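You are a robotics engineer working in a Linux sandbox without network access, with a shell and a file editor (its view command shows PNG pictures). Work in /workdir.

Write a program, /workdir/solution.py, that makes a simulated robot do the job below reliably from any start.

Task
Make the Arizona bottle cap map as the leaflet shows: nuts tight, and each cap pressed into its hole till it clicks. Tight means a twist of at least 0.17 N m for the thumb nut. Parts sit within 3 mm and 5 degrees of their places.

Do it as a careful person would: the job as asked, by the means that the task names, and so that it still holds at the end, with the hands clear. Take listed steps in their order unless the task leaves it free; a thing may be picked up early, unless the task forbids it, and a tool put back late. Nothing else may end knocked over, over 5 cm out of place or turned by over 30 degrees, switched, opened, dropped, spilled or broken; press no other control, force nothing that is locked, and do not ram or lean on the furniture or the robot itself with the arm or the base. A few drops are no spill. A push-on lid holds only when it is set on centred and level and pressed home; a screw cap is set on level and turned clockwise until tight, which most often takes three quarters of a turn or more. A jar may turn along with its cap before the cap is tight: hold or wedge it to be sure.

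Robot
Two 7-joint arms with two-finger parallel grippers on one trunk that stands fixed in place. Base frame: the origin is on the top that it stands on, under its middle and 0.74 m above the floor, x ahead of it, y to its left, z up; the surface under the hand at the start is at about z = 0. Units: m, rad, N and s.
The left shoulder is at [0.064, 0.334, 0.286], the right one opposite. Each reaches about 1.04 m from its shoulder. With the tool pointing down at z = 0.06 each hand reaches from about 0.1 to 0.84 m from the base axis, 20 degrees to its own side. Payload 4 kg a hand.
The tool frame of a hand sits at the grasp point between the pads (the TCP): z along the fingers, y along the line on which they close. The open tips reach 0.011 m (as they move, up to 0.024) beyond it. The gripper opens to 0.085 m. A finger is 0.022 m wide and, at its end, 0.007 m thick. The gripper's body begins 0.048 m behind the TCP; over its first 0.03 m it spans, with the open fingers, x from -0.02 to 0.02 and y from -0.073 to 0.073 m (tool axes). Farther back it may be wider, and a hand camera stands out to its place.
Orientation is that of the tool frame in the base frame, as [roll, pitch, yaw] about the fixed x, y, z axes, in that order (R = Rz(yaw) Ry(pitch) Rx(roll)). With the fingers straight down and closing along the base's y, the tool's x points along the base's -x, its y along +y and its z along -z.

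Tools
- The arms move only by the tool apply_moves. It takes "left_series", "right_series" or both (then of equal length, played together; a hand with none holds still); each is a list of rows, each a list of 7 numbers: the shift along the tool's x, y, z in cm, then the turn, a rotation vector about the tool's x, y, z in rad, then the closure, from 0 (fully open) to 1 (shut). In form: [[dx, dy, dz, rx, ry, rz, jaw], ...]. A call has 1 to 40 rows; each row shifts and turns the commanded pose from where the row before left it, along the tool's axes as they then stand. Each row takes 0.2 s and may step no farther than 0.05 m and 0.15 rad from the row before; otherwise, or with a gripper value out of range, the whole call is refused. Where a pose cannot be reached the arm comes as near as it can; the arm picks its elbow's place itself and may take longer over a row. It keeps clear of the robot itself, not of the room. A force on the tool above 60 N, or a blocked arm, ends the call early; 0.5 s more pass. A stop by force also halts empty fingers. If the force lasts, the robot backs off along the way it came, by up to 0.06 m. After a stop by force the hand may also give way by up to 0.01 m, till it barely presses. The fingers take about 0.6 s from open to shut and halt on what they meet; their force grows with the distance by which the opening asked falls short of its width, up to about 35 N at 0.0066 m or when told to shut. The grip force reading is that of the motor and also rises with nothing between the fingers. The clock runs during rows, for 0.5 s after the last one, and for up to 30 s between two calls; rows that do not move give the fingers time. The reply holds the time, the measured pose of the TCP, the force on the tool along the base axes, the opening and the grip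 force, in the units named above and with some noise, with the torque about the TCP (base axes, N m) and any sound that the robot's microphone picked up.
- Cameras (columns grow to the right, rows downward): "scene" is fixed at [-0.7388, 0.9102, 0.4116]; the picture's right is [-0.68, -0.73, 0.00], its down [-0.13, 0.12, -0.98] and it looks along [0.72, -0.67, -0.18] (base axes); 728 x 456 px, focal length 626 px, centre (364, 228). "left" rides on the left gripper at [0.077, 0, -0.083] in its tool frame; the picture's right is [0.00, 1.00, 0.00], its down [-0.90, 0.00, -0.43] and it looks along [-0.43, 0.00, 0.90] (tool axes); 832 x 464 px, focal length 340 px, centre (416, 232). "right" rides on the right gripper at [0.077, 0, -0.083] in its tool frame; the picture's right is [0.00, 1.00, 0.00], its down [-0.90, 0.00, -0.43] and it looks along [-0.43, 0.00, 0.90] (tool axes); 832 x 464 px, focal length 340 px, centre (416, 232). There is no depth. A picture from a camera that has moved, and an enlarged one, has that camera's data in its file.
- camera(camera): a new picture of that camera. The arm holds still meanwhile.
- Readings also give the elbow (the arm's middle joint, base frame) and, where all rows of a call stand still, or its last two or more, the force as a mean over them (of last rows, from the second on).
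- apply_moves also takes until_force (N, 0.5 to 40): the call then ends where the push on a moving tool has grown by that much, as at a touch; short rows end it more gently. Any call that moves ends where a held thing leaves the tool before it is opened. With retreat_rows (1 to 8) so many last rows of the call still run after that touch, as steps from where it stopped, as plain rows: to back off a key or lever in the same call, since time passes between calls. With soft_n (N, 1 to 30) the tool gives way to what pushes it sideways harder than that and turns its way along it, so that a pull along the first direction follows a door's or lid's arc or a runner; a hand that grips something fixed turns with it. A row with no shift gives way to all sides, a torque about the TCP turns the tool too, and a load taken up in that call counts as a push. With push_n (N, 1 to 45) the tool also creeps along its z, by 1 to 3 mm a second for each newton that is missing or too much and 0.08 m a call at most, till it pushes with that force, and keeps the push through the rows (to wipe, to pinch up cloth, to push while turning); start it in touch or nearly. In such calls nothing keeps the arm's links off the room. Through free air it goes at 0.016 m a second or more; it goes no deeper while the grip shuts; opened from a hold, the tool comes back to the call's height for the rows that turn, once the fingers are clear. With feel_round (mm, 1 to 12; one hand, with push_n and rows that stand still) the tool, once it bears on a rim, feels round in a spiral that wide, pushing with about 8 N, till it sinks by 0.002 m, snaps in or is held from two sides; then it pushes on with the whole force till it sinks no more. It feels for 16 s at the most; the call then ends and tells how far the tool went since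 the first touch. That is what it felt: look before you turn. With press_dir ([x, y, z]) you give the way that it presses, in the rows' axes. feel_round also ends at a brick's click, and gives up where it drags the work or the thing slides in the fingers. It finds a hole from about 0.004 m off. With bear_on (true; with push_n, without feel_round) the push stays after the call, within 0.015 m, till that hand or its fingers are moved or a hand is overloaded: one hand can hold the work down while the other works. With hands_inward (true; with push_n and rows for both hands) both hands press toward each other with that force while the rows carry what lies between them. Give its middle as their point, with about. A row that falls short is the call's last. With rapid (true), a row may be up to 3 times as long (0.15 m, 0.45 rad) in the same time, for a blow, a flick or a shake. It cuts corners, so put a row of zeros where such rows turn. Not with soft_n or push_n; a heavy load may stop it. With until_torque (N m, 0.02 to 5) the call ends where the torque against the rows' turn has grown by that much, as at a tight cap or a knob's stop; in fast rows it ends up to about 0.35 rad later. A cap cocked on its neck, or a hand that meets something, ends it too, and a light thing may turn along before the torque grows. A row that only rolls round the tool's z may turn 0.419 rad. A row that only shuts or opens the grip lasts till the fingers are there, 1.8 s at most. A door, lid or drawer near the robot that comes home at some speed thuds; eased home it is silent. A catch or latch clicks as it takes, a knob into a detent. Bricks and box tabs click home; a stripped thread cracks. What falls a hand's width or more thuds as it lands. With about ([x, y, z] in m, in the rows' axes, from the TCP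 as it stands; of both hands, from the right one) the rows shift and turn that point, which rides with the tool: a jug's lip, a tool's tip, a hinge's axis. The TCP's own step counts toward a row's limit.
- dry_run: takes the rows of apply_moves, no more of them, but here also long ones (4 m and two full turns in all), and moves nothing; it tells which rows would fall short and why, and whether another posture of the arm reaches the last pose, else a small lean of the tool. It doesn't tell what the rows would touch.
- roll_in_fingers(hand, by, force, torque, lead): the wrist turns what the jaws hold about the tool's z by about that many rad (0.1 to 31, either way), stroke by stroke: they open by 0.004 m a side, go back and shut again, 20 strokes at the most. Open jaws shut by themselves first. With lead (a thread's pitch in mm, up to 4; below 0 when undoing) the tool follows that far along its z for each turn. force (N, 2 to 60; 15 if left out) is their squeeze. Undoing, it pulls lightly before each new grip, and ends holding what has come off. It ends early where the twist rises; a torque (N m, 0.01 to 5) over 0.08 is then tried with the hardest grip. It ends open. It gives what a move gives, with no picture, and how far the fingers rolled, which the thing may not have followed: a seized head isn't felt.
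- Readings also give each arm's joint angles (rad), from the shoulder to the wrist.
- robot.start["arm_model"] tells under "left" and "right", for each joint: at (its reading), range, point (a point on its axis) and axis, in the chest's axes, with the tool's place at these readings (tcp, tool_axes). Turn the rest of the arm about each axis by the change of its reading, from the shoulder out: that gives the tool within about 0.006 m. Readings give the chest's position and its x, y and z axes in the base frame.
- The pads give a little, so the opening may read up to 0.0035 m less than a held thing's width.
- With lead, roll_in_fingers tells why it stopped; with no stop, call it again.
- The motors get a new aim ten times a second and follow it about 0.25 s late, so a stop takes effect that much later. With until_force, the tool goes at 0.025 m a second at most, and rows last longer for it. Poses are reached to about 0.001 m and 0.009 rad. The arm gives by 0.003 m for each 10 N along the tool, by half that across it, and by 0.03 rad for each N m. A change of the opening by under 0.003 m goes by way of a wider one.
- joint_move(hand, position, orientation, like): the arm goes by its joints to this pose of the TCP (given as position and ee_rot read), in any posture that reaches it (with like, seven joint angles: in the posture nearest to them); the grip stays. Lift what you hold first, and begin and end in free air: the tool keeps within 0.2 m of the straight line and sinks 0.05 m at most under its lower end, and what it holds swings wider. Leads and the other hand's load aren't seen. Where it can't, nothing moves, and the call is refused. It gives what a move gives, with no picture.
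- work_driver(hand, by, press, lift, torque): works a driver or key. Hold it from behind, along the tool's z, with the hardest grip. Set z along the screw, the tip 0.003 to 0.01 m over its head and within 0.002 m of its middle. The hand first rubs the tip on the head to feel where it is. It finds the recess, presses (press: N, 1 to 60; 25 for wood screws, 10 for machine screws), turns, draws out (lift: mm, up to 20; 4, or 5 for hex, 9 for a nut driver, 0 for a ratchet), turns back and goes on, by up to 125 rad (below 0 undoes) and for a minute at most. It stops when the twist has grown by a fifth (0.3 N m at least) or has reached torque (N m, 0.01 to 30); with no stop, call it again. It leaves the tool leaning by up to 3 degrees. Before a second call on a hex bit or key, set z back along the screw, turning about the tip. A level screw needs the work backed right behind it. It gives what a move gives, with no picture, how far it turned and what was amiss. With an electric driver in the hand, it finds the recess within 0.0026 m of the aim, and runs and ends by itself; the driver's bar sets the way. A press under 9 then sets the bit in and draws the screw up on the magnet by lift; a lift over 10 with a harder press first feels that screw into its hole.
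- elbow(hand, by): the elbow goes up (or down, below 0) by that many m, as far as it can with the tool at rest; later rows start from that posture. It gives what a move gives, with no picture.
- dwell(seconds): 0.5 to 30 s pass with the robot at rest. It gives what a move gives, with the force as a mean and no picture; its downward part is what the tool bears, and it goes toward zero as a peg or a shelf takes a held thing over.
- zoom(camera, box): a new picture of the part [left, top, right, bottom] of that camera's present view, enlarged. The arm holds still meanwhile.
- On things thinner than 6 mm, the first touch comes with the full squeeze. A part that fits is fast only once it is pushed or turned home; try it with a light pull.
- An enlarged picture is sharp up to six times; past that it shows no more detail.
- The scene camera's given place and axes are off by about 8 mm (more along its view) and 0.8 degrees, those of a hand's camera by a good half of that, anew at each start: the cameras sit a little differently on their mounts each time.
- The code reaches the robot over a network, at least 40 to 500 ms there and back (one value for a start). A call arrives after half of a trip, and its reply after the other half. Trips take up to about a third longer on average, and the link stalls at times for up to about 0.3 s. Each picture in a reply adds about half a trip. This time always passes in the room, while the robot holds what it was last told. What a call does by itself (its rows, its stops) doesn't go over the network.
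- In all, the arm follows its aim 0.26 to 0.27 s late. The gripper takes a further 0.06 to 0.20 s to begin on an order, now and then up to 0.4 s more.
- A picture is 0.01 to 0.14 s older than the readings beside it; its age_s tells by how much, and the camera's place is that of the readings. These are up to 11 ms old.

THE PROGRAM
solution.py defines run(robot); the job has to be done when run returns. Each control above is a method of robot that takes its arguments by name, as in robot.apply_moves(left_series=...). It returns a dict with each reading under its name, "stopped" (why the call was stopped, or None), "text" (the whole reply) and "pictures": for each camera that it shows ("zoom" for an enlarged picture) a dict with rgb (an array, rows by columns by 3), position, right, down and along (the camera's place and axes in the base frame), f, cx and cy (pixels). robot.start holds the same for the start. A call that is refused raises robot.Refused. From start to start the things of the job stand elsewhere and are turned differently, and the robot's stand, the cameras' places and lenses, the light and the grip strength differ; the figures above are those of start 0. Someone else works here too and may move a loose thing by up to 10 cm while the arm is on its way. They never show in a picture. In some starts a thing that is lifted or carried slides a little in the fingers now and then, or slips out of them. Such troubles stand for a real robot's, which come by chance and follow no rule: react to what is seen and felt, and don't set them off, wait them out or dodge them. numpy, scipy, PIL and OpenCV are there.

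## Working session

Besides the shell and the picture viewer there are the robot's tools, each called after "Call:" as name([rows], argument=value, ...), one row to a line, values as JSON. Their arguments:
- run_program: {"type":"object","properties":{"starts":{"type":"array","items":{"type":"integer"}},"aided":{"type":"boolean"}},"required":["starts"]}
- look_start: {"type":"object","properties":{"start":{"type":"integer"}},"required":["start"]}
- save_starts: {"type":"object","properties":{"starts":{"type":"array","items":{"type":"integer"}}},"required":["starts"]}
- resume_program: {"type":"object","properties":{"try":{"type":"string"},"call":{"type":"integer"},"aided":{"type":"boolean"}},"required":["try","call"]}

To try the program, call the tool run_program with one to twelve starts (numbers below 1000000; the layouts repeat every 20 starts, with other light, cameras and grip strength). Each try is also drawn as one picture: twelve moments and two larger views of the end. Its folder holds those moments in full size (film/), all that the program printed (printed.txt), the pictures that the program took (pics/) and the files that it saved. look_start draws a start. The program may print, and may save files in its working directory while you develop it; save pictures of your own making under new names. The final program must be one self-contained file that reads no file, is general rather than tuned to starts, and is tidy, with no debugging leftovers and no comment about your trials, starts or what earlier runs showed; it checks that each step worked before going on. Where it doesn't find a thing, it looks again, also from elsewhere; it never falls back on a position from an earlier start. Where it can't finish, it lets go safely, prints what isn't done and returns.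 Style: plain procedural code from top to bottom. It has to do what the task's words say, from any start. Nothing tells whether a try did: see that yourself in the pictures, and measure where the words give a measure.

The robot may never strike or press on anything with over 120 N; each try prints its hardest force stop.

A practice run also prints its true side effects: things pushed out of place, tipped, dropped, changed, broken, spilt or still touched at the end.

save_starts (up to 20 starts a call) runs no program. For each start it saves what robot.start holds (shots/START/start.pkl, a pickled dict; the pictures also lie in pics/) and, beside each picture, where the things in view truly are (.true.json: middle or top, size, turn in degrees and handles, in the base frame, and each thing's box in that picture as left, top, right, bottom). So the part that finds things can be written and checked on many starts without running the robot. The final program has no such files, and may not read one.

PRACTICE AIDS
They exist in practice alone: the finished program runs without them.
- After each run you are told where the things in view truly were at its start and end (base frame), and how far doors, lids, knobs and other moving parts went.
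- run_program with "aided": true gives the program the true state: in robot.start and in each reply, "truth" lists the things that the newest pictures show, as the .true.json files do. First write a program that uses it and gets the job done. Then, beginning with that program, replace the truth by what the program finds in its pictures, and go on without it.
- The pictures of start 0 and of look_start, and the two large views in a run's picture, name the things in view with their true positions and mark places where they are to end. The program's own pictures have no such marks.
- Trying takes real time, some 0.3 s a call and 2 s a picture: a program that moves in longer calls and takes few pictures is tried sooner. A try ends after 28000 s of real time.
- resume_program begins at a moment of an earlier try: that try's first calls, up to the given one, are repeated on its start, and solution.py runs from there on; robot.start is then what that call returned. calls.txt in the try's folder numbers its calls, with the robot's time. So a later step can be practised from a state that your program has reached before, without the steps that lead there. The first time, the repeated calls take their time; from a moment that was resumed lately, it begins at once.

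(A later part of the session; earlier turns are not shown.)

Call:
run_program(starts=[0,1,2,3,4,5,6,7,8,9], aided=true)

```text
start 0: the program ran to its end; ended at 65 s after 16 calls; force stops 0; side effects: none; picture: runs/010_start0/film.png
truly, at the start (base frame, m): map plaque middle [0.27, 0.045, 0.024], turned -88.0 degrees; plywood state cutout middle [0.258, 0.322, 0.041], turned -85.0 degrees; spacer middle [0.559, -0.294, 0.006], turned -152.0 degrees; thumb nut middle [0.296, -0.475, 0.008], turned -18.0 degrees; thumb nut middle [0.435, -0.383, 0.008], turned 80.0 degrees; thumb nut middle [0.456, -0.202, 0.008], turned 150.0 degrees; yellow bottle cap middle [0.379, -0.193, 0.021], turned 0.0 degrees; red bottle cap middle [0.379, -0.131, 0.021], turned 0.0 degrees; yellow bottle cap middle [0.379, -0.255, 0.021], turned 0.0 degrees; red bottle cap middle [0.251, -0.255, 0.021], turned 0.0 degrees; red bottle cap middle [0.315, -0.255, 0.021], turned 0.0 degrees; white bottle cap middle [0.251, -0.131, 0.021], turned 0.0 degrees; red bottle cap middle [0.315, -0.317, 0.021], turned 0.0 degrees; blue bottle cap middle [0.315, -0.193, 0.021], turned 0.0 degrees; blue bottle cap middle [0.379, -0.379, 0.021], turned 0.0 degrees; blue bottle cap middle [0.379, -0.317, 0.021], turned 0.0 degrees
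truly, at the end (base frame, m): map plaque middle [0.27, 0.045, 0.024], turned -88.0 degrees; plywood state cutout middle [0.258, 0.322, 0.041], turned -85.0 degrees; spacer middle [0.559, -0.294, 0.006], turned -152.0 degrees; spacer middle [0.052, -0.069, 0.006], turned -123.0 degrees; spacer middle [0.065, -0.139, 0.006], turned -78.0 degrees; thumb nut middle [0.296, -0.475, 0.008], turned -18.0 degrees; thumb nut middle [0.435, -0.383, 0.008], turned 80.0 degrees; thumb nut middle [0.456, -0.202, 0.008], turned 150.0 degrees; yellow bottle cap middle [0.379, -0.193, 0.021], turned 0.0 degrees; yellow bottle cap middle [0.315, -0.379, 0.021], turned 0.0 degrees; red bottle cap middle [0.379, -0.131, 0.021], turned 0.0 degrees; yellow bottle cap middle [0.379, -0.255, 0.021], turned 0.0 degrees; red bottle cap middle [0.251, -0.255, 0.021], turned 0.0 degrees; red bottle cap middle [0.315, -0.255, 0.021], turned 0.0 degrees; white bottle cap middle [0.251, -0.131, 0.021], turned 0.0 degrees; red bottle cap middle [0.315, -0.317, 0.021], turned 0.0 degrees

start 1: the program ran to its end; ended at 64 s after 15 calls; force stops 0; side effects: none; picture: runs/010_start1/film.png
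truly, at the start (base frame, m): map plaque middle [0.316, 0.11, 0.024], turned -82.0 degrees; plywood state cutout middle [0.307, 0.383, 0.041], turned -95.0 degrees; spacer middle [0.221, -0.129, 0.016], turned -47.0 degrees; spacer middle [0.284, -0.459, 0.006], turned -19.0 degrees; spacer middle [0.543, -0.214, 0.006], turned -102.0 degrees; thumb nut middle [0.155, -0.268, 0.008], turned -40.0 degrees; thumb nut middle [0.177, -0.326, 0.008], turned 89.0 degrees; thumb nut middle [0.507, -0.354, 0.008], turned 16.0 degrees; yellow bottle cap middle [0.429, -0.143, 0.021], turned 0.0 degrees; yellow bottle cap middle [0.365, -0.329, 0.021], turned 0.0 degrees; red bottle cap middle [0.429, -0.081, 0.021], turned 0.0 degrees; yellow bottle cap middle [0.429, -0.205, 0.021], turned 0.0 degrees; red bottle cap middle [0.301, -0.205, 0.021], turned 0.0 degrees; red bottle cap middle [0.365, -0.205, 0.021], turned 0.0 degrees; white bottle cap middle [0.301, -0.081, 0.021], turned 0.0 degrees; red bottle cap middle [0.365, -0.267, 0.021], turned 0.0 degrees
truly, at the end (base frame, m): map plaque middle [0.316, 0.11, 0.024], turned -82.0 degrees; plywood state cutout middle [0.307, 0.383, 0.041], turned -95.0 degrees; spacer middle [0.221, -0.129, 0.016], turned -47.0 degrees; spacer middle [0.284, -0.459, 0.006], turned -19.0 degrees; spacer middle [0.543, -0.214, 0.006], turned -102.0 degrees; thumb nut middle [0.155, -0.268, 0.008], turned -40.0 degrees; thumb nut middle [0.177, -0.326, 0.008], turned 89.0 degrees; thumb nut middle [0.507, -0.354, 0.008], turned 16.0 degrees; yellow bottle cap middle [0.429, -0.143, 0.021], turned 0.0 degrees; yellow bottle cap middle [0.365, -0.329, 0.021], turned 0.0 degrees; red bottle cap middle [0.429, -0.081, 0.021], turned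 0.0 degrees; yellow bottle cap middle [0.429, -0.205, 0.021], turned 0.0 degrees; red bottle cap middle [0.301, -0.205, 0.021], turned 0.0 degrees; red bottle cap middle [0.365, -0.205, 0.021], turned 0.0 degrees; white bottle cap middle [0.301, -0.081, 0.021], turned 0.0 degrees; red bottle cap middle [0.365, -0.267, 0.021], turned 0.0 degrees

start 2: the program ran to its end; ended at 67 s after 16 calls; force stops 0; side effects: none; picture: runs/010_start2/film.png
truly, at the start (base frame, m): map plaque middle [0.373, 0.049, 0.024], turned -92.0 degrees; plywood state cutout middle [0.37, 0.318, 0.041], turned -85.0 degrees; spacer middle [0.386, -0.437, 0.006], turned -142.0 degrees; spacer middle [0.202, -0.307, 0.006], turned -65.0 degrees; spacer middle [0.308, -0.383, 0.016], turned -46.0 degrees; thumb nut middle [0.332, -0.337, 0.018], turned -154.0 degrees; thumb nut middle [0.263, -0.373, 0.018], turned -91.0 degrees; thumb nut middle [0.545, -0.203, 0.008], turned -49.0 degrees; yellow bottle cap middle [0.479, -0.193, 0.021], turned 0.0 degrees; yellow bottle cap middle [0.415, -0.379, 0.021], turned 0.0 degrees; red bottle cap middle [0.479, -0.131, 0.021], turned 0.0 degrees; yellow bottle cap middle [0.479, -0.255, 0.021], turned 0.0 degrees; red bottle cap middle [0.351, -0.255, 0.021], turned 0.0 degrees; red bottle cap middle [0.415, -0.255, 0.021], turned 0.0 degrees; white bottle cap middle [0.351, -0.131, 0.021], turned 0.0 degrees; red bottle cap middle [0.415, -0.317, 0.021], turned 0.0 degrees
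truly, at the end (base frame, m): map plaque middle [0.373, 0.049, 0.024], turned -92.0 degrees; plywood state cutout middle [0.37, 0.318, 0.041], turned -85.0 degrees; spacer middle [0.386, -0.437, 0.006], turned -142.0 degrees; spacer middle [0.202, -0.307, 0.006], turned -65.0 degrees; spacer middle [0.308, -0.383, 0.016], turned -46.0 degrees; thumb nut middle [0.332, -0.337, 0.018], turned -154.0 degrees; thumb nut middle [0.263, -0.373, 0.018], turned -91.0 degrees; thumb nut middle [0.545, -0.203, 0.008], turned -49.0 degrees; yellow bottle cap middle [0.479, -0.193, 0.021], turned 0.0 degrees; yellow bottle cap middle [0.415, -0.379, 0.021], turned 0.0 degrees; red bottle cap middle [0.479, -0.131, 0.021], turned 0.0 degrees; yellow bottle cap middle [0.479, -0.255, 0.021], turned 0.0 degrees; red bottle cap middle [0.351, -0.255, 0.021], turned 0.0 degrees; red bottle cap middle [0.415, -0.255, 0.021], turned 0.0 degrees; white bottle cap middle [0.351, -0.131, 0.021], turned 0.0 degrees; red bottle cap middle [0.415, -0.317, 0.021], turned 0.0 degrees

start 3: the program ran to its end; ended at 64 s after 16 calls; force stops 0; side effects: none; picture: runs/010_start3/film.png
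truly, at the start (base frame, m): map plaque middle [0.331, 0.12, 0.024], turned -97.0 degrees; plywood state cutout middle [0.329, 0.427, 0.041], turned -78.0 degrees; spacer middle [0.516, -0.412, 0.006], turned 23.0 degrees; spacer middle [0.306, -0.188, 0.016], turned -29.0 degrees; spacer middle [0.446, -0.387, 0.006], turned 173.0 degrees; thumb nut middle [0.24, -0.065, 0.008], turned 113.0 degrees; thumb nut middle [0.262, -0.318, 0.018], turned 50.0 degrees; thumb nut middle [0.568, -0.213, 0.008], turned 64.0 degrees; yellow bottle cap middle [0.479, -0.143, 0.021], turned 0.0 degrees; yellow bottle cap middle [0.415, -0.329, 0.021], turned 0.0 degrees; red bottle cap middle [0.479, -0.081, 0.021], turned 0.0 degrees; yellow bottle cap middle [0.479, -0.205, 0.021], turned 0.0 degrees; red bottle cap middle [0.351, -0.205, 0.021], turned 0.0 degrees; red bottle cap middle [0.415, -0.205, 0.021], turned 0.0 degrees; white bottle cap middle [0.351, -0.081, 0.021], turned 0.0 degrees; red bottle cap middle [0.415, -0.267, 0.021], turned 0.0 degrees
truly, at the end (base frame, m): map plaque middle [0.331, 0.12, 0.024], turned -97.0 degrees; plywood state cutout middle [0.329, 0.427, 0.041], turned -78.0 degrees; spacer middle [0.516, -0.412, 0.006], turned 23.0 degrees; spacer middle [0.306, -0.188, 0.016], turned -29.0 degrees; spacer middle [0.446, -0.387, 0.006], turned 173.0 degrees; thumb nut middle [0.24, -0.065, 0.008], turned 113.0 degrees; thumb nut middle [0.262, -0.318, 0.018], turned 50.0 degrees; thumb nut middle [0.568, -0.213, 0.008], turned 64.0 degrees; yellow bottle cap middle [0.479, -0.143, 0.021], turned 0.0 degrees; yellow bottle cap middle [0.415, -0.329, 0.021], turned 0.0 degrees; red bottle cap middle [0.479, -0.081, 0.021], turned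 0.0 degrees; yellow bottle cap middle [0.479, -0.205, 0.021], turned 0.0 degrees; red bottle cap middle [0.351, -0.205, 0.021], turned 0.0 degrees; red bottle cap middle [0.415, -0.205, 0.021], turned 0.0 degrees; white bottle cap middle [0.351, -0.081, 0.021], turned 0.0 degrees; red bottle cap middle [0.415, -0.267, 0.021], turned 0.0 degrees

start 4: the program ran to its end; ended at 63 s after 16 calls; force stops 0; side effects: none; picture: runs/010_start4/film.png
truly, at the start (base frame, m): map plaque middle [0.214, 0.098, 0.024], turned -90.0 degrees; plywood state cutout middle [0.276, 0.39, 0.041], turned -63.0 degrees; spacer middle [0.457, -0.394, 0.006], turned 46.0 degrees; spacer middle [0.496, -0.286, 0.006], turned -146.0 degrees; spacer middle [0.257, -0.346, 0.016], turned -1.0 degrees; thumb nut middle [0.309, -0.311, 0.018], turned 92.0 degrees; thumb nut middle [0.497, -0.141, 0.008], turned 157.0 degrees; thumb nut middle [0.498, -0.339, 0.008], turned 56.0 degrees; yellow bottle cap middle [0.429, -0.143, 0.021], turned 0.0 degrees; yellow bottle cap middle [0.365, -0.329, 0.021], turned 0.0 degrees; red bottle cap middle [0.429, -0.081, 0.021], turned 0.0 degrees; yellow bottle cap middle [0.429, -0.205, 0.021], turned 0.0 degrees; red bottle cap middle [0.301, -0.205, 0.021], turned 0.0 degrees; red bottle cap middle [0.365, -0.205, 0.021], turned 0.0 degrees; white bottle cap middle [0.301, -0.081, 0.021], turned 0.0 degrees; red bottle cap middle [0.365, -0.267, 0.021], turned 0.0 degrees
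truly, at the end (base frame, m): map plaque middle [0.214, 0.098, 0.024], turned -90.0 degrees; plywood state cutout middle [0.276, 0.39, 0.041], turned -63.0 degrees; spacer middle [0.457, -0.394, 0.006], turned 46.0 degrees; spacer middle [0.496, -0.286, 0.006], turned -146.0 degrees; spacer middle [0.257, -0.346, 0.016], turned -1.0 degrees; thumb nut middle [0.309, -0.311, 0.018], turned 92.0 degrees; thumb nut middle [0.497, -0.141, 0.008], turned 157.0 degrees; thumb nut middle [0.498, -0.339, 0.008], turned 56.0 degrees; yellow bottle cap middle [0.429, -0.143, 0.021], turned 0.0 degrees; yellow bottle cap middle [0.365, -0.329, 0.021], turned 0.0 degrees; red bottle cap middle [0.429, -0.081, 0.021], turned 0.0 degrees; yellow bottle cap middle [0.429, -0.205, 0.021], turned 0.0 degrees; red bottle cap middle [0.301, -0.205, 0.021], turned 0.0 degrees; red bottle cap middle [0.365, -0.205, 0.021], turned 0.0 degrees; white bottle cap middle [0.301, -0.081, 0.021], turned 0.0 degrees; red bottle cap middle [0.365, -0.267, 0.021], turned 0.0 degrees

start 5: the program ran to its end; ended at 52 s after 15 calls; force stops 0; side effects: none; picture: runs/010_start5/film.png
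truly, at the start (base frame, m): map plaque middle [0.325, 0.113, 0.024], turned -91.0 degrees; plywood state cutout middle [0.329, 0.378, 0.041], turned -85.0 degrees; spacer middle [0.262, -0.401, 0.006], turned -81.0 degrees; spacer middle [0.313, -0.27, 0.016], turned 101.0 degrees; spacer middle [0.586, -0.182, 0.006], turned -130.0 degrees; thumb nut middle [0.253, -0.132, 0.018], turned 137.0 degrees; thumb nut middle [0.153, -0.101, 0.008], turned -142.0 degrees; thumb nut middle [0.522, -0.298, 0.008], turned 142.0 degrees; yellow bottle cap middle [0.429, -0.143, 0.021], turned 0.0 degrees; yellow bottle cap middle [0.365, -0.329, 0.021], turned 0.0 degrees; red bottle cap middle [0.429, -0.081, 0.021], turned 0.0 degrees; yellow bottle cap middle [0.429, -0.205, 0.021], turned 0.0 degrees; red bottle cap middle [0.301, -0.205, 0.021], turned 0.0 degrees; red bottle cap middle [0.365, -0.205, 0.021], turned 0.0 degrees; white bottle cap middle [0.301, -0.081, 0.021], turned 0.0 degrees; red bottle cap middle [0.365, -0.267, 0.021], turned 0.0 degrees
truly, at the end (base frame, m): map plaque middle [0.325, 0.113, 0.024], turned -91.0 degrees; plywood state cutout middle [0.329, 0.378, 0.041], turned -85.0 degrees; spacer middle [0.262, -0.401, 0.006], turned -81.0 degrees; spacer middle [0.313, -0.27, 0.016], turned 101.0 degrees; spacer middle [0.586, -0.182, 0.006], turned -130.0 degrees; thumb nut middle [0.253, -0.132, 0.018], turned 137.0 degrees; thumb nut middle [0.153, -0.101, 0.008], turned -142.0 degrees; thumb nut middle [0.522, -0.298, 0.008], turned 142.0 degrees; yellow bottle cap middle [0.429, -0.143, 0.021], turned 0.0 degrees; yellow bottle cap middle [0.365, -0.329, 0.021], turned 0.0 degrees; red bottle cap middle [0.429, -0.081, 0.021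], turned 0.0 degrees; yellow bottle cap middle [0.429, -0.205, 0.021], turned 0.0 degrees; red bottle cap middle [0.301, -0.205, 0.021], turned 0.0 degrees; red bottle cap middle [0.365, -0.205, 0.021], turned 0.0 degrees; white bottle cap middle [0.301, -0.081, 0.021], turned 0.0 degrees; red bottle cap middle [0.365, -0.267, 0.021], turned 0.0 degrees

start 6: the program ran to its end; ended at 63 s after 16 calls; force stops 0; side effects: none; picture: runs/010_start6/film.png
truly, at the start (base frame, m): map plaque middle [0.321, 0.018, 0.024], turned -96.0 degrees; plywood state cutout middle [0.377, 0.29, 0.041], turned -98.0 degrees; spacer middle [0.222, -0.451, 0.006], turned 65.0 degrees; spacer middle [0.638, -0.287, 0.006], turned 152.0 degrees; spacer middle [0.233, -0.326, 0.006], turned -31.0 degrees; thumb nut middle [0.207, -0.213, 0.008], turned -164.0 degrees; thumb nut middle [0.402, -0.494, 0.008], turned -75.0 degrees; thumb nut middle [0.573, -0.441, 0.008], turned -119.0 degrees; yellow bottle cap middle [0.479, -0.243, 0.021], turned 0.0 degrees; yellow bottle cap middle [0.415, -0.429, 0.021], turned 0.0 degrees; red bottle cap middle [0.479, -0.181, 0.021], turned 0.0 degrees; yellow bottle cap middle [0.479, -0.305, 0.021], turned 0.0 degrees; red bottle cap middle [0.351, -0.305, 0.021], turned 0.0 degrees; red bottle cap middle [0.415, -0.305, 0.021], turned 0.0 degrees; white bottle cap middle [0.351, -0.181, 0.021], turned 0.0 degrees; red bottle cap middle [0.415, -0.367, 0.021], turned 0.0 degrees
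truly, at the end (base frame, m): map plaque middle [0.321, 0.018, 0.024], turned -96.0 degrees; plywood state cutout middle [0.377, 0.29, 0.041], turned -98.0 degrees; spacer middle [0.222, -0.451, 0.006], turned 65.0 degrees; spacer middle [0.638, -0.287, 0.006], turned 152.0 degrees; spacer middle [0.233, -0.326, 0.006], turned -31.0 degrees; thumb nut middle [0.207, -0.213, 0.008], turned -164.0 degrees; thumb nut middle [0.402, -0.494, 0.008], turned -75.0 degrees; thumb nut middle [0.573, -0.441, 0.008], turned -119.0 degrees; yellow bottle cap middle [0.479, -0.243, 0.021], turned 0.0 degrees; yellow bottle cap middle [0.415, -0.429, 0.021], turned 0.0 degrees; red bottle cap middle [0.479, -0.181, 0.021], turned 0.0 degrees; yellow bottle cap middle [0.479, -0.305, 0.021], turned 0.0 degrees; red bottle cap middle [0.351, -0.305, 0.021], turned 0.0 degrees; red bottle cap middle [0.415, -0.305, 0.021], turned 0.0 degrees; white bottle cap middle [0.351, -0.181, 0.021], turned 0.0 degrees; red bottle cap middle [0.415, -0.367, 0.021], turned 0.0 degrees

start 7: the program ran to its end; ended at 64 s after 16 calls; force stops 0; side effects: none; picture: runs/010_start7/film.png
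truly, at the start (base frame, m): map plaque middle [0.313, 0.054, 0.024], turned -86.0 degrees; plywood state cutout middle [0.331, 0.321, 0.041], turned -86.0 degrees; spacer middle [0.566, -0.387, 0.006], turned -32.0 degrees; spacer middle [0.301, -0.503, 0.006], turned 165.0 degrees; spacer middle [0.182, -0.402, 0.006], turned -140.0 degrees; thumb nut middle [0.137, -0.134, 0.008], turned 93.0 degrees; thumb nut middle [0.178, -0.192, 0.008], turned 4.0 degrees; thumb nut middle [0.504, -0.229, 0.008], turned 107.0 degrees; yellow bottle cap middle [0.429, -0.193, 0.021], turned 0.0 degrees; yellow bottle cap middle [0.365, -0.379, 0.021], turned 0.0 degrees; red bottle cap middle [0.429, -0.131, 0.021], turned 0.0 degrees; yellow bottle cap middle [0.429, -0.255, 0.021], turned 0.0 degrees; red bottle cap middle [0.301, -0.255, 0.021], turned 0.0 degrees; red bottle cap middle [0.365, -0.255, 0.021], turned 0.0 degrees; white bottle cap middle [0.301, -0.131, 0.021], turned 0.0 degrees; red bottle cap middle [0.365, -0.317, 0.021], turned 0.0 degrees
truly, at the end (base frame, m): map plaque middle [0.313, 0.054, 0.024], turned -86.0 degrees; plywood state cutout middle [0.331, 0.321, 0.041], turned -86.0 degrees; spacer middle [0.566, -0.387, 0.006], turned -32.0 degrees; spacer middle [0.301, -0.503, 0.006], turned 165.0 degrees; spacer middle [0.182, -0.402, 0.006], turned -140.0 degrees; thumb nut middle [0.137, -0.134, 0.008], turned 93.0 degrees; thumb nut middle [0.178, -0.192, 0.008], turned 4.0 degrees; thumb nut middle [0.504, -0.229, 0.008], turned 107.0 degrees; yellow bottle cap middle [0.429, -0.193, 0.021], turned 0.0 degrees; yellow bottle cap middle [0.365, -0.379, 0.021], turned 0.0 degrees; red bottle cap middle [0.429, -0.131, 0.021], turned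 0.0 degrees; yellow bottle cap middle [0.429, -0.255, 0.021], turned 0.0 degrees; red bottle cap middle [0.301, -0.255, 0.021], turned 0.0 degrees; red bottle cap middle [0.365, -0.255, 0.021], turned 0.0 degrees; white bottle cap middle [0.301, -0.131, 0.021], turned 0.0 degrees; red bottle cap middle [0.365, -0.317, 0.021], turned 0.0 degrees

start 8: the program ran to its end; ended at 65 s after 16 calls; force stops 0; side effects: none; picture: runs/010_start8/film.png
truly, at the start (base frame, m): map plaque middle [0.333, 0.1, 0.024], turned -90.0 degrees; plywood state cutout middle [0.297, 0.384, 0.041], turned -117.0 degrees; spacer middle [0.499, -0.196, 0.006], turned -96.0 degrees; spacer middle [0.261, -0.183, 0.016], turned 114.0 degrees; spacer middle [0.169, -0.127, 0.006], turned -82.0 degrees; thumb nut middle [0.141, -0.232, 0.008], turned -150.0 degrees; thumb nut middle [0.141, -0.053, 0.008], turned 43.0 degrees; thumb nut middle [0.221, -0.364, 0.013], turned -17.0 degrees; yellow bottle cap middle [0.429, -0.143, 0.021], turned 0.0 degrees; yellow bottle cap middle [0.365, -0.329, 0.021], turned 0.0 degrees; red bottle cap middle [0.429, -0.081, 0.021], turned 0.0 degrees; yellow bottle cap middle [0.429, -0.205, 0.021], turned 0.0 degrees; red bottle cap middle [0.301, -0.205, 0.021], turned 0.0 degrees; red bottle cap middle [0.365, -0.205, 0.021], turned 0.0 degrees; white bottle cap middle [0.301, -0.081, 0.021], turned 0.0 degrees; red bottle cap middle [0.365, -0.267, 0.021], turned 0.0 degrees
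truly, at the end (base frame, m): map plaque middle [0.333, 0.1, 0.024], turned -90.0 degrees; plywood state cutout middle [0.297, 0.384, 0.041], turned -117.0 degrees; spacer middle [0.499, -0.196, 0.006], turned -96.0 degrees; spacer middle [0.261, -0.183, 0.016], turned 114.0 degrees; spacer middle [0.169, -0.127, 0.006], turned -82.0 degrees; thumb nut middle [0.141, -0.232, 0.008], turned -150.0 degrees; thumb nut middle [0.141, -0.053, 0.008], turned 43.0 degrees; thumb nut middle [0.221, -0.364, 0.013], turned -17.0 degrees; yellow bottle cap middle [0.429, -0.143, 0.021], turned 0.0 degrees; yellow bottle cap middle [0.365, -0.329, 0.021], turned 0.0 degrees; red bottle cap middle [0.429, -0.081, 0.021], turned 0.0 degrees; yellow bottle cap middle [0.429, -0.205, 0.021], turned 0.0 degrees; red bottle cap middle [0.301, -0.205, 0.021], turned 0.0 degrees; red bottle cap middle [0.365, -0.205, 0.021], turned 0.0 degrees; white bottle cap middle [0.301, -0.081, 0.021], turned 0.0 degrees; red bottle cap middle [0.365, -0.267, 0.021], turned 0.0 degrees

start 9: the program ran to its end; ended at 63 s after 16 calls; force stops 0; side effects: none; picture: runs/010_start9/film.png
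truly, at the start (base frame, m): map plaque middle [0.283, 0.05, 0.024], turned -90.0 degrees; plywood state cutout middle [0.251, 0.304, 0.041], turned -85.0 degrees; spacer middle [0.089, -0.132, 0.006], turned -178.0 degrees; spacer middle [0.329, -0.48, 0.006], turned 51.0 degrees; spacer middle [0.173, -0.314, 0.016], turned 30.0 degrees; thumb nut middle [0.186, -0.361, 0.018], turned 67.0 degrees; thumb nut middle [0.118, -0.175, 0.008], turned 58.0 degrees; thumb nut middle [0.113, -0.039, 0.008], turned -178.0 degrees; yellow bottle cap middle [0.379, -0.193, 0.021], turned 0.0 degrees; yellow bottle cap middle [0.315, -0.379, 0.021], turned 0.0 degrees; red bottle cap middle [0.379, -0.131, 0.021], turned 0.0 degrees; yellow bottle cap middle [0.379, -0.255, 0.021], turned 0.0 degrees; red bottle cap middle [0.251, -0.255, 0.021], turned 0.0 degrees; red bottle cap middle [0.315, -0.255, 0.021], turned 0.0 degrees; white bottle cap middle [0.251, -0.131, 0.021], turned 0.0 degrees; red bottle cap middle [0.315, -0.317, 0.021], turned 0.0 degrees
truly, at the end (base frame, m): map plaque middle [0.283, 0.05, 0.024], turned -90.0 degrees; plywood state cutout middle [0.251, 0.304, 0.041], turned -85.0 degrees; spacer middle [0.089, -0.132, 0.006], turned -178.0 degrees; spacer middle [0.329, -0.48, 0.006], turned 51.0 degrees; spacer middle [0.173, -0.314, 0.016], turned 30.0 degrees; thumb nut middle [0.186, -0.361, 0.018], turned 67.0 degrees; thumb nut middle [0.118, -0.175, 0.008], turned 58.0 degrees; thumb nut middle [0.113, -0.039, 0.008], turned -178.0 degrees; yellow bottle cap middle [0.379, -0.193, 0.021], turned 0.0 degrees; yellow bottle cap middle [0.315, -0.379, 0.021], turned 0.0 degrees; red bottle cap middle [0.379, -0.131, 0.021], turned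 0.0 degrees; yellow bottle cap middle [0.379, -0.255, 0.021], turned 0.0 degrees; red bottle cap middle [0.251, -0.255, 0.021], turned 0.0 degrees; red bottle cap middle [0.315, -0.255, 0.021], turned 0.0 degrees; white bottle cap middle [0.251, -0.131, 0.021], turned 0.0 degrees; red bottle cap middle [0.315, -0.317, 0.021], turned 0.0 degrees
```

Call:
run_program(starts=[10,11,12,13,14,15,16,17,18,19], aided=true)

```text
start 10: the program ran to its end; ended at 54 s after 15 calls; force stops 0; side effects: none; picture: runs/011_start10/film.png
truly, at the start (base frame, m): map plaque middle [0.322, 0.131, 0.024], turned -85.0 degrees; plywood state cutout middle [0.284, 0.416, 0.041], turned -90.0 degrees; spacer middle [0.034, -0.237, 0.006], turned 63.0 degrees; spacer middle [0.596, -0.245, 0.006], turned 137.0 degrees; spacer middle [0.579, -0.153, 0.006], turned -141.0 degrees; thumb nut middle [0.245, -0.314, 0.018], turned 40.0 degrees; thumb nut middle [0.484, -0.145, 0.008], turned 167.0 degrees; thumb nut middle [0.475, -0.399, 0.008], turned 149.0 degrees; yellow bottle cap middle [0.429, -0.143, 0.021], turned 0.0 degrees; yellow bottle cap middle [0.365, -0.329, 0.021], turned 0.0 degrees; red bottle cap middle [0.429, -0.081, 0.021], turned 0.0 degrees; yellow bottle cap middle [0.429, -0.205, 0.021], turned 0.0 degrees; red bottle cap middle [0.301, -0.205, 0.021], turned 0.0 degrees; red bottle cap middle [0.365, -0.205, 0.021], turned 0.0 degrees; white bottle cap middle [0.301, -0.081, 0.021], turned 0.0 degrees; red bottle cap middle [0.365, -0.267, 0.021], turned 0.0 degrees
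truly, at the end (base frame, m): map plaque middle [0.322, 0.131, 0.024], turned -85.0 degrees; plywood state cutout middle [0.284, 0.416, 0.041], turned -90.0 degrees; spacer middle [0.034, -0.237, 0.006], turned 63.0 degrees; spacer middle [0.596, -0.245, 0.006], turned 137.0 degrees; spacer middle [0.579, -0.153, 0.006], turned -141.0 degrees; thumb nut middle [0.245, -0.314, 0.018], turned 40.0 degrees; thumb nut middle [0.484, -0.145, 0.008], turned 167.0 degrees; thumb nut middle [0.475, -0.399, 0.008], turned 149.0 degrees; yellow bottle cap middle [0.429, -0.143, 0.021], turned 0.0 degrees; yellow bottle cap middle [0.365, -0.329, 0.021], turned 0.0 degrees; red bottle cap middle [0.429, -0.081, 0.021], turned 0.0 degrees; yellow bottle cap middle [0.429, -0.205, 0.021], turned 0.0 degrees; red bottle cap middle [0.301, -0.205, 0.021], turned 0.0 degrees; red bottle cap middle [0.365, -0.205, 0.021], turned 0.0 degrees; white bottle cap middle [0.301, -0.081, 0.021], turned 0.0 degrees; red bottle cap middle [0.365, -0.267, 0.021], turned 0.0 degrees

start 11: the program ran to its end; ended at 64 s after 16 calls; force stops 0; side effects: none; picture: runs/011_start11/film.png
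truly, at the start (base frame, m): map plaque middle [0.255, 0.121, 0.024], turned 93.0 degrees; plywood state cutout middle [0.378, 0.381, 0.041], turned -89.0 degrees; spacer middle [0.537, -0.147, 0.006], turned 29.0 degrees; spacer middle [0.449, -0.424, 0.006], turned 146.0 degrees; spacer middle [0.238, -0.204, 0.006], turned 157.0 degrees; thumb nut middle [0.555, -0.314, 0.008], turned -127.0 degrees; thumb nut middle [0.23, -0.116, 0.008], turned -37.0 degrees; thumb nut middle [0.539, -0.362, 0.008], turned 71.0 degrees; yellow bottle cap middle [0.479, -0.143, 0.021], turned 0.0 degrees; yellow bottle cap middle [0.415, -0.329, 0.021], turned 0.0 degrees; red bottle cap middle [0.479, -0.081, 0.021], turned 0.0 degrees; yellow bottle cap middle [0.479, -0.205, 0.021], turned 0.0 degrees; red bottle cap middle [0.351, -0.205, 0.021], turned 0.0 degrees; red bottle cap middle [0.415, -0.205, 0.021], turned 0.0 degrees; white bottle cap middle [0.351, -0.081, 0.021], turned 0.0 degrees; red bottle cap middle [0.415, -0.267, 0.021], turned 0.0 degrees
truly, at the end (base frame, m): map plaque middle [0.255, 0.121, 0.024], turned 93.0 degrees; plywood state cutout middle [0.378, 0.381, 0.041], turned -89.0 degrees; spacer middle [0.537, -0.147, 0.006], turned 29.0 degrees; spacer middle [0.449, -0.424, 0.006], turned 146.0 degrees; spacer middle [0.238, -0.204, 0.006], turned 157.0 degrees; thumb nut middle [0.555, -0.314, 0.008], turned -127.0 degrees; thumb nut middle [0.23, -0.116, 0.008], turned -37.0 degrees; thumb nut middle [0.539, -0.362, 0.008], turned 71.0 degrees; yellow bottle cap middle [0.479, -0.143, 0.021], turned 0.0 degrees; yellow bottle cap middle [0.415, -0.329, 0.021], turned 0.0 degrees; red bottle cap middle [0.479, -0.081, 0.021], turned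 0.0 degrees; yellow bottle cap middle [0.479, -0.205, 0.021], turned 0.0 degrees; red bottle cap middle [0.351, -0.205, 0.021], turned 0.0 degrees; red bottle cap middle [0.415, -0.205, 0.021], turned 0.0 degrees; white bottle cap middle [0.351, -0.081, 0.021], turned 0.0 degrees; red bottle cap middle [0.415, -0.267, 0.021], turned 0.0 degrees

start 12: the program ran to its end; ended at 63 s after 16 calls; force stops 0; side effects: none; picture: runs/011_start12/film.png
truly, at the start (base frame, m): map plaque middle [0.315, 0.001, 0.024], turned -96.0 degrees; plywood state cutout middle [0.287, 0.309, 0.041], turned -101.0 degrees; spacer middle [0.408, -0.535, 0.006], turned -34.0 degrees; spacer middle [0.274, -0.501, 0.006], turned 157.0 degrees; spacer middle [0.159, -0.33, 0.006], turned -145.0 degrees; thumb nut middle [0.515, -0.308, 0.008], turned -172.0 degrees; thumb nut middle [0.138, -0.252, 0.008], turned 126.0 degrees; thumb nut middle [0.192, -0.326, 0.012], turned -88.0 degrees; yellow bottle cap middle [0.429, -0.243, 0.021], turned 0.0 degrees; yellow bottle cap middle [0.365, -0.429, 0.021], turned 0.0 degrees; red bottle cap middle [0.429, -0.181, 0.021], turned 0.0 degrees; yellow bottle cap middle [0.429, -0.305, 0.021], turned 0.0 degrees; red bottle cap middle [0.301, -0.305, 0.021], turned 0.0 degrees; red bottle cap middle [0.365, -0.305, 0.021], turned 0.0 degrees; white bottle cap middle [0.301, -0.181, 0.021], turned 0.0 degrees; red bottle cap middle [0.365, -0.367, 0.021], turned 0.0 degrees
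truly, at the end (base frame, m): map plaque middle [0.315, 0.001, 0.024], turned -96.0 degrees; plywood state cutout middle [0.287, 0.309, 0.041], turned -101.0 degrees; spacer middle [0.408, -0.535, 0.006], turned -34.0 degrees; spacer middle [0.274, -0.501, 0.006], turned 157.0 degrees; spacer middle [0.159, -0.33, 0.006], turned -145.0 degrees; thumb nut middle [0.515, -0.308, 0.008], turned -172.0 degrees; thumb nut middle [0.138, -0.252, 0.008], turned 126.0 degrees; thumb nut middle [0.192, -0.326, 0.012], turned -88.0 degrees; yellow bottle cap middle [0.429, -0.243, 0.021], turned 0.0 degrees; yellow bottle cap middle [0.365, -0.429, 0.021], turned 0.0 degrees; red bottle cap middle [0.429, -0.181, 0.021], turned 0.0 degrees; yellow bottle cap middle [0.429, -0.305, 0.021], turned 0.0 degrees; red bottle cap middle [0.301, -0.305, 0.021], turned 0.0 degrees; red bottle cap middle [0.365, -0.305, 0.021], turned 0.0 degrees; white bottle cap middle [0.301, -0.181, 0.021], turned 0.0 degrees; red bottle cap middle [0.365, -0.367, 0.021], turned 0.0 degrees

start 13: the program ran to its end; ended at 62 s after 16 calls; force stops 0; side effects: none; picture: runs/011_start13/film.png
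truly, at the start (base frame, m): map plaque middle [0.333, 0.1, 0.024], turned -90.0 degrees; plywood state cutout middle [0.325, 0.357, 0.041], turned -94.0 degrees; spacer middle [0.222, -0.083, 0.016], turned 50.0 degrees; spacer middle [0.068, -0.19, 0.006], turned -32.0 degrees; spacer middle [0.533, -0.172, 0.006], turned 25.0 degrees; thumb nut middle [0.167, 0.044, 0.008], turned 85.0 degrees; thumb nut middle [0.147, -0.038, 0.008], turned 156.0 degrees; thumb nut middle [0.44, -0.404, 0.008], turned 169.0 degrees; yellow bottle cap middle [0.429, -0.143, 0.021], turned 0.0 degrees; yellow bottle cap middle [0.365, -0.329, 0.021], turned 0.0 degrees; red bottle cap middle [0.429, -0.081, 0.021], turned 0.0 degrees; yellow bottle cap middle [0.429, -0.205, 0.021], turned 0.0 degrees; red bottle cap middle [0.301, -0.205, 0.021], turned 0.0 degrees; red bottle cap middle [0.365, -0.205, 0.021], turned 0.0 degrees; white bottle cap middle [0.301, -0.081, 0.021], turned 0.0 degrees; red bottle cap middle [0.365, -0.267, 0.021], turned 0.0 degrees
truly, at the end (base frame, m): map plaque middle [0.333, 0.1, 0.024], turned -90.0 degrees; plywood state cutout middle [0.325, 0.357, 0.041], turned -94.0 degrees; spacer middle [0.222, -0.083, 0.016], turned 50.0 degrees; spacer middle [0.068, -0.19, 0.006], turned -32.0 degrees; spacer middle [0.533, -0.172, 0.006], turned 25.0 degrees; thumb nut middle [0.167, 0.044, 0.008], turned 85.0 degrees; thumb nut middle [0.147, -0.038, 0.008], turned 156.0 degrees; thumb nut middle [0.44, -0.404, 0.008], turned 169.0 degrees; yellow bottle cap middle [0.429, -0.143, 0.021], turned 0.0 degrees; yellow bottle cap middle [0.365, -0.329, 0.021], turned 0.0 degrees; red bottle cap middle [0.429, -0.081, 0.021], turned 0.0 degrees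; yellow bottle cap middle [0.429, -0.205, 0.021], turned 0.0 degrees; red bottle cap middle [0.301, -0.205, 0.021], turned 0.0 degrees; red bottle cap middle [0.365, -0.205, 0.021], turned 0.0 degrees; white bottle cap middle [0.301, -0.081, 0.021], turned 0.0 degrees; red bottle cap middle [0.365, -0.267, 0.021], turned 0.0 degrees

start 14: the program ran to its end; ended at 61 s after 16 calls; force stops 0; side effects: none; picture: runs/011_start14/film.png
truly, at the start (base frame, m): map plaque middle [0.359, 0.06, 0.024], turned -84.0 degrees; plywood state cutout middle [0.346, 0.339, 0.041], turned -89.0 degrees; spacer middle [0.393, -0.493, 0.006], turned -8.0 degrees; spacer middle [0.137, -0.052, 0.006], turned 65.0 degrees; spacer middle [0.549, -0.215, 0.006], turned 86.0 degrees; thumb nut middle [0.23, -0.111, 0.008], turned 100.0 degrees; thumb nut middle [0.198, -0.34, 0.008], turned 113.0 degrees; thumb nut middle [0.473, -0.437, 0.008], turned -76.0 degrees; yellow bottle cap middle [0.479, -0.193, 0.021], turned 0.0 degrees; yellow bottle cap middle [0.415, -0.379, 0.021], turned 0.0 degrees; red bottle cap middle [0.479, -0.131, 0.021], turned 0.0 degrees; yellow bottle cap middle [0.479, -0.255, 0.021], turned 0.0 degrees; red bottle cap middle [0.351, -0.255, 0.021], turned 0.0 degrees; red bottle cap middle [0.415, -0.255, 0.021], turned 0.0 degrees; white bottle cap middle [0.351, -0.131, 0.021], turned 0.0 degrees; red bottle cap middle [0.415, -0.317, 0.021], turned 0.0 degrees
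truly, at the end (base frame, m): map plaque middle [0.359, 0.06, 0.024], turned -84.0 degrees; plywood state cutout middle [0.346, 0.339, 0.041], turned -89.0 degrees; spacer middle [0.393, -0.493, 0.006], turned -8.0 degrees; spacer middle [0.137, -0.052, 0.006], turned 65.0 degrees; spacer middle [0.549, -0.215, 0.006], turned 86.0 degrees; thumb nut middle [0.23, -0.111, 0.008], turned 100.0 degrees; thumb nut middle [0.198, -0.34, 0.008], turned 113.0 degrees; thumb nut middle [0.473, -0.437, 0.008], turned -76.0 degrees; yellow bottle cap middle [0.479, -0.193, 0.021], turned 0.0 degrees; yellow bottle cap middle [0.415, -0.379, 0.021], turned 0.0 degrees; red bottle cap middle [0.479, -0.131, 0.021], turned 0.0 degrees; yellow bottle cap middle [0.479, -0.255, 0.021], turned 0.0 degrees; red bottle cap middle [0.351, -0.255, 0.021], turned 0.0 degrees; red bottle cap middle [0.415, -0.255, 0.021], turned 0.0 degrees; white bottle cap middle [0.351, -0.131, 0.021], turned 0.0 degrees; red bottle cap middle [0.415, -0.317, 0.021], turned 0.0 degrees

start 15: the program ran to its end; ended at 64 s after 16 calls; force stops 0; side effects: none; picture: runs/011_start15/film.png
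truly, at the start (base frame, m): map plaque middle [0.368, 0.014, 0.024], turned -93.0 degrees; plywood state cutout middle [0.377, 0.27, 0.041], turned -91.0 degrees; spacer middle [0.165, -0.382, 0.006], turned -95.0 degrees; spacer middle [0.497, -0.513, 0.006], turned -8.0 degrees; spacer middle [0.251, -0.463, 0.006], turned -123.0 degrees; thumb nut middle [0.199, -0.244, 0.008], turned -66.0 degrees; thumb nut middle [0.532, -0.341, 0.008], turned 42.0 degrees; thumb nut middle [0.544, -0.427, 0.008], turned -17.0 degrees; yellow bottle cap middle [0.479, -0.243, 0.021], turned 0.0 degrees; yellow bottle cap middle [0.415, -0.429, 0.021], turned 0.0 degrees; red bottle cap middle [0.479, -0.181, 0.021], turned 0.0 degrees; yellow bottle cap middle [0.479, -0.305, 0.021], turned 0.0 degrees; red bottle cap middle [0.351, -0.305, 0.021], turned 0.0 degrees; red bottle cap middle [0.415, -0.305, 0.021], turned 0.0 degrees; white bottle cap middle [0.351, -0.181, 0.021], turned 0.0 degrees; red bottle cap middle [0.415, -0.367, 0.021], turned 0.0 degrees
truly, at the end (base frame, m): map plaque middle [0.368, 0.014, 0.024], turned -93.0 degrees; plywood state cutout middle [0.377, 0.27, 0.041], turned -91.0 degrees; spacer middle [0.165, -0.382, 0.006], turned -95.0 degrees; spacer middle [0.497, -0.513, 0.006], turned -8.0 degrees; spacer middle [0.251, -0.463, 0.006], turned -123.0 degrees; thumb nut middle [0.199, -0.244, 0.008], turned -66.0 degrees; thumb nut middle [0.532, -0.341, 0.008], turned 42.0 degrees; thumb nut middle [0.544, -0.427, 0.008], turned -17.0 degrees; yellow bottle cap middle [0.479, -0.243, 0.021], turned 0.0 degrees; yellow bottle cap middle [0.415, -0.429, 0.021], turned 0.0 degrees; red bottle cap middle [0.479, -0.181, 0.021], turned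 0.0 degrees; yellow bottle cap middle [0.479, -0.305, 0.021], turned 0.0 degrees; red bottle cap middle [0.351, -0.305, 0.021], turned 0.0 degrees; red bottle cap middle [0.415, -0.305, 0.021], turned 0.0 degrees; white bottle cap middle [0.351, -0.181, 0.021], turned 0.0 degrees; red bottle cap middle [0.415, -0.367, 0.021], turned 0.0 degrees

start 16: the program ran to its end; ended at 63 s after 16 calls; force stops 0; side effects: none; picture: runs/011_start16/film.png
truly, at the start (base frame, m): map plaque middle [0.383, 0.15, 0.024], turned -90.0 degrees; plywood state cutout middle [0.362, 0.421, 0.041], turned -85.0 degrees; spacer middle [0.607, -0.293, 0.006], turned 126.0 degrees; spacer middle [0.331, -0.299, 0.016], turned 92.0 degrees; thumb nut middle [0.232, -0.174, 0.008], turned 163.0 degrees; thumb nut middle [0.577, -0.169, 0.008], turned 91.0 degrees; thumb nut middle [0.192, -0.087, 0.008], turned -123.0 degrees; yellow bottle cap middle [0.479, -0.093, 0.021], turned 0.0 degrees; yellow bottle cap middle [0.415, -0.279, 0.021], turned 0.0 degrees; red bottle cap middle [0.479, -0.031, 0.021], turned 0.0 degrees; yellow bottle cap middle [0.479, -0.155, 0.021], turned 0.0 degrees; red bottle cap middle [0.351, -0.155, 0.021], turned 0.0 degrees; red bottle cap middle [0.415, -0.155, 0.021], turned 0.0 degrees; white bottle cap middle [0.351, -0.031, 0.021], turned 0.0 degrees; red bottle cap middle [0.415, -0.217, 0.021], turned 0.0 degrees; blue bottle cap middle [0.415, -0.093, 0.021], turned 0.0 degrees
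truly, at the end (base frame, m): map plaque middle [0.383, 0.15, 0.024], turned -90.0 degrees; plywood state cutout middle [0.362, 0.421, 0.041], turned -85.0 degrees; spacer middle [0.607, -0.293, 0.006], turned 126.0 degrees; spacer middle [0.215, -0.274, 0.006], turned -58.0 degrees; spacer middle [0.331, -0.299, 0.016], turned 92.0 degrees; thumb nut middle [0.232, -0.174, 0.008], turned 163.0 degrees; thumb nut middle [0.577, -0.169, 0.008], turned 91.0 degrees; thumb nut middle [0.192, -0.087, 0.008], turned -123.0 degrees; yellow bottle cap middle [0.479, -0.093, 0.021], turned 0.0 degrees; yellow bottle cap middle [0.415, -0.279, 0.021], turned 0.0 degrees; red bottle cap middle [0.479, -0.031, 0.021], turned 0.0 degrees; yellow bottle cap middle [0.479, -0.155, 0.021], turned 0.0 degrees; red bottle cap middle [0.351, -0.155, 0.021], turned 0.0 degrees; red bottle cap middle [0.415, -0.155, 0.021], turned 0.0 degrees; white bottle cap middle [0.351, -0.031, 0.021], turned 0.0 degrees; red bottle cap middle [0.415, -0.217, 0.021], turned 0.0 degrees

start 17: the program ran to its end; ended at 63 s after 16 calls; force stops 0; side effects: none; picture: runs/011_start17/film.png
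truly, at the start (base frame, m): map plaque middle [0.35, 0.073, 0.024], turned 98.0 degrees; plywood state cutout middle [0.383, 0.333, 0.041], turned -90.0 degrees; spacer middle [0.267, -0.195, 0.016], turned -149.0 degrees; spacer middle [0.195, -0.13, 0.006], turned -71.0 degrees; spacer middle [0.243, -0.366, 0.008], turned 92.0 degrees; thumb nut middle [0.245, -0.272, 0.008], turned 118.0 degrees; thumb nut middle [0.36, -0.473, 0.008], turned -45.0 degrees; thumb nut middle [0.272, -0.125, 0.018], turned 33.0 degrees; yellow bottle cap middle [0.479, -0.193, 0.021], turned 0.0 degrees; yellow bottle cap middle [0.415, -0.379, 0.021], turned 0.0 degrees; red bottle cap middle [0.479, -0.131, 0.021], turned 0.0 degrees; yellow bottle cap middle [0.479, -0.255, 0.021], turned 0.0 degrees; red bottle cap middle [0.351, -0.255, 0.021], turned 0.0 degrees; red bottle cap middle [0.415, -0.255, 0.021], turned 0.0 degrees; white bottle cap middle [0.351, -0.131, 0.021], turned 0.0 degrees; red bottle cap middle [0.415, -0.317, 0.021], turned 0.0 degrees
truly, at the end (base frame, m): map plaque middle [0.35, 0.073, 0.024], turned 98.0 degrees; plywood state cutout middle [0.383, 0.333, 0.041], turned -90.0 degrees; spacer middle [0.267, -0.195, 0.016], turned -149.0 degrees; spacer middle [0.195, -0.13, 0.006], turned -71.0 degrees; spacer middle [0.243, -0.366, 0.008], turned 92.0 degrees; thumb nut middle [0.245, -0.272, 0.008], turned 118.0 degrees; thumb nut middle [0.36, -0.473, 0.008], turned -45.0 degrees; thumb nut middle [0.272, -0.125, 0.018], turned 33.0 degrees; yellow bottle cap middle [0.479, -0.193, 0.021], turned 0.0 degrees; yellow bottle cap middle [0.415, -0.379, 0.021], turned 0.0 degrees; red bottle cap middle [0.479, -0.131, 0.021], turned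 0.0 degrees; yellow bottle cap middle [0.479, -0.255, 0.021], turned 0.0 degrees; red bottle cap middle [0.351, -0.255, 0.021], turned 0.0 degrees; red bottle cap middle [0.415, -0.255, 0.021], turned 0.0 degrees; white bottle cap middle [0.351, -0.131, 0.021], turned 0.0 degrees; red bottle cap middle [0.415, -0.317, 0.021], turned 0.0 degrees

start 18: the program ran to its end; ended at 56 s after 15 calls; force stops 0; side effects: none; picture: runs/011_start18/film.png
truly, at the start (base frame, m): map plaque middle [0.354, 0.111, 0.024], turned 97.0 degrees; plywood state cutout middle [0.375, 0.384, 0.041], turned -97.0 degrees; spacer middle [0.492, -0.399, 0.006], turned -147.0 degrees; spacer middle [0.605, -0.223, 0.006], turned 122.0 degrees; spacer middle [0.123, -0.016, 0.006], turned -5.0 degrees; thumb nut middle [0.538, -0.27, 0.008], turned -137.0 degrees; thumb nut middle [0.37, -0.368, 0.008], turned 113.0 degrees; thumb nut middle [0.3, -0.399, 0.008], turned 67.0 degrees; yellow bottle cap middle [0.479, -0.143, 0.021], turned 0.0 degrees; yellow bottle cap middle [0.415, -0.329, 0.021], turned 0.0 degrees; red bottle cap middle [0.479, -0.081, 0.021], turned 0.0 degrees; yellow bottle cap middle [0.479, -0.205, 0.021], turned 0.0 degrees; red bottle cap middle [0.351, -0.205, 0.021], turned 0.0 degrees; red bottle cap middle [0.415, -0.205, 0.021], turned 0.0 degrees; white bottle cap middle [0.351, -0.081, 0.021], turned 0.0 degrees; red bottle cap middle [0.415, -0.267, 0.021], turned 0.0 degrees
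truly, at the end (base frame, m): map plaque middle [0.354, 0.111, 0.024], turned 97.0 degrees; plywood state cutout middle [0.375, 0.384, 0.041], turned -97.0 degrees; spacer middle [0.492, -0.399, 0.006], turned -147.0 degrees; spacer middle [0.605, -0.223, 0.006], turned 122.0 degrees; spacer middle [0.123, -0.016, 0.006], turned -5.0 degrees; thumb nut middle [0.538, -0.27, 0.008], turned -137.0 degrees; thumb nut middle [0.37, -0.368, 0.008], turned 113.0 degrees; thumb nut middle [0.3, -0.399, 0.008], turned 67.0 degrees; yellow bottle cap middle [0.479, -0.143, 0.021], turned 0.0 degrees; yellow bottle cap middle [0.415, -0.329, 0.021], turned 0.0 degrees; red bottle cap middle [0.479, -0.081, 0.021], turned 0.0 degrees; yellow bottle cap middle [0.479, -0.205, 0.021], turned 0.0 degrees; red bottle cap middle [0.351, -0.205, 0.021], turned 0.0 degrees; red bottle cap middle [0.415, -0.205, 0.021], turned 0.0 degrees; white bottle cap middle [0.351, -0.081, 0.021], turned 0.0 degrees; red bottle cap middle [0.415, -0.267, 0.021], turned 0.0 degrees

start 19: the program ran to its end; ended at 65 s after 16 calls; force stops 0; side effects: none; picture: runs/011_start19/film.png
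truly, at the start (base frame, m): map plaque middle [0.311, 0.125, 0.024], turned -86.0 degrees; plywood state cutout middle [0.333, 0.383, 0.041], turned -90.0 degrees; spacer middle [0.24, -0.381, 0.006], turned -58.0 degrees; spacer middle [0.164, -0.085, 0.006], turned -113.0 degrees; spacer middle [0.129, -0.274, 0.006], turned -16.0 degrees; thumb nut middle [0.39, -0.387, 0.008], turned -138.0 degrees; thumb nut middle [0.506, -0.175, 0.008], turned 130.0 degrees; thumb nut middle [0.454, -0.375, 0.008], turned -15.0 degrees; yellow bottle cap middle [0.429, -0.143, 0.021], turned 0.0 degrees; yellow bottle cap middle [0.365, -0.329, 0.021], turned 0.0 degrees; red bottle cap middle [0.429, -0.081, 0.021], turned 0.0 degrees; yellow bottle cap middle [0.429, -0.205, 0.021], turned 0.0 degrees; red bottle cap middle [0.301, -0.205, 0.021], turned 0.0 degrees; red bottle cap middle [0.365, -0.205, 0.021], turned 0.0 degrees; white bottle cap middle [0.301, -0.081, 0.021], turned 0.0 degrees; red bottle cap middle [0.365, -0.267, 0.021], turned 0.0 degrees
truly, at the end (base frame, m): map plaque middle [0.311, 0.125, 0.024], turned -86.0 degrees; plywood state cutout middle [0.333, 0.383, 0.041], turned -90.0 degrees; spacer middle [0.24, -0.381, 0.006], turned -58.0 degrees; spacer middle [0.164, -0.085, 0.006], turned -113.0 degrees; spacer middle [0.129, -0.274, 0.006], turned -16.0 degrees; thumb nut middle [0.39, -0.387, 0.008], turned -138.0 degrees; thumb nut middle [0.506, -0.175, 0.008], turned 130.0 degrees; thumb nut middle [0.454, -0.375, 0.008], turned -15.0 degrees; yellow bottle cap middle [0.429, -0.143, 0.021], turned 0.0 degrees; yellow bottle cap middle [0.365, -0.329, 0.021], turned 0.0 degrees; red bottle cap middle [0.429, -0.081, 0.021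], turned 0.0 degrees; yellow bottle cap middle [0.429, -0.205, 0.021], turned 0.0 degrees; red bottle cap middle [0.301, -0.205, 0.021], turned 0.0 degrees; red bottle cap middle [0.365, -0.205, 0.021], turned 0.0 degrees; white bottle cap middle [0.301, -0.081, 0.021], turned 0.0 degrees; red bottle cap middle [0.365, -0.267, 0.021], turned 0.0 degrees
```

```bash
cd /workdir && ls runs/010_start0 runs/010_start0/pics && cat runs/010_start0/pics/*001*.json | head -50
```

```text
runs/010_start0:
calls.txt
film
film.png
log.txt
pics
printed.txt
solution.py
sv0.pkl
sv1.pkl
sv2.pkl
sv3.pkl
sv4.pkl

runs/010_start0/pics:
000_left.json
000_left.png
000_right.json
000_right.png
000_scene.json
000_scene.png
008_left.json
008_left.png
011_left.json
011_left.png
016_right.json
016_right.png
019_right.json
019_right.png
023_left.json
023_left.pngcat: 'runs/010_start0/pics/*001*.json': No such file or directory
```

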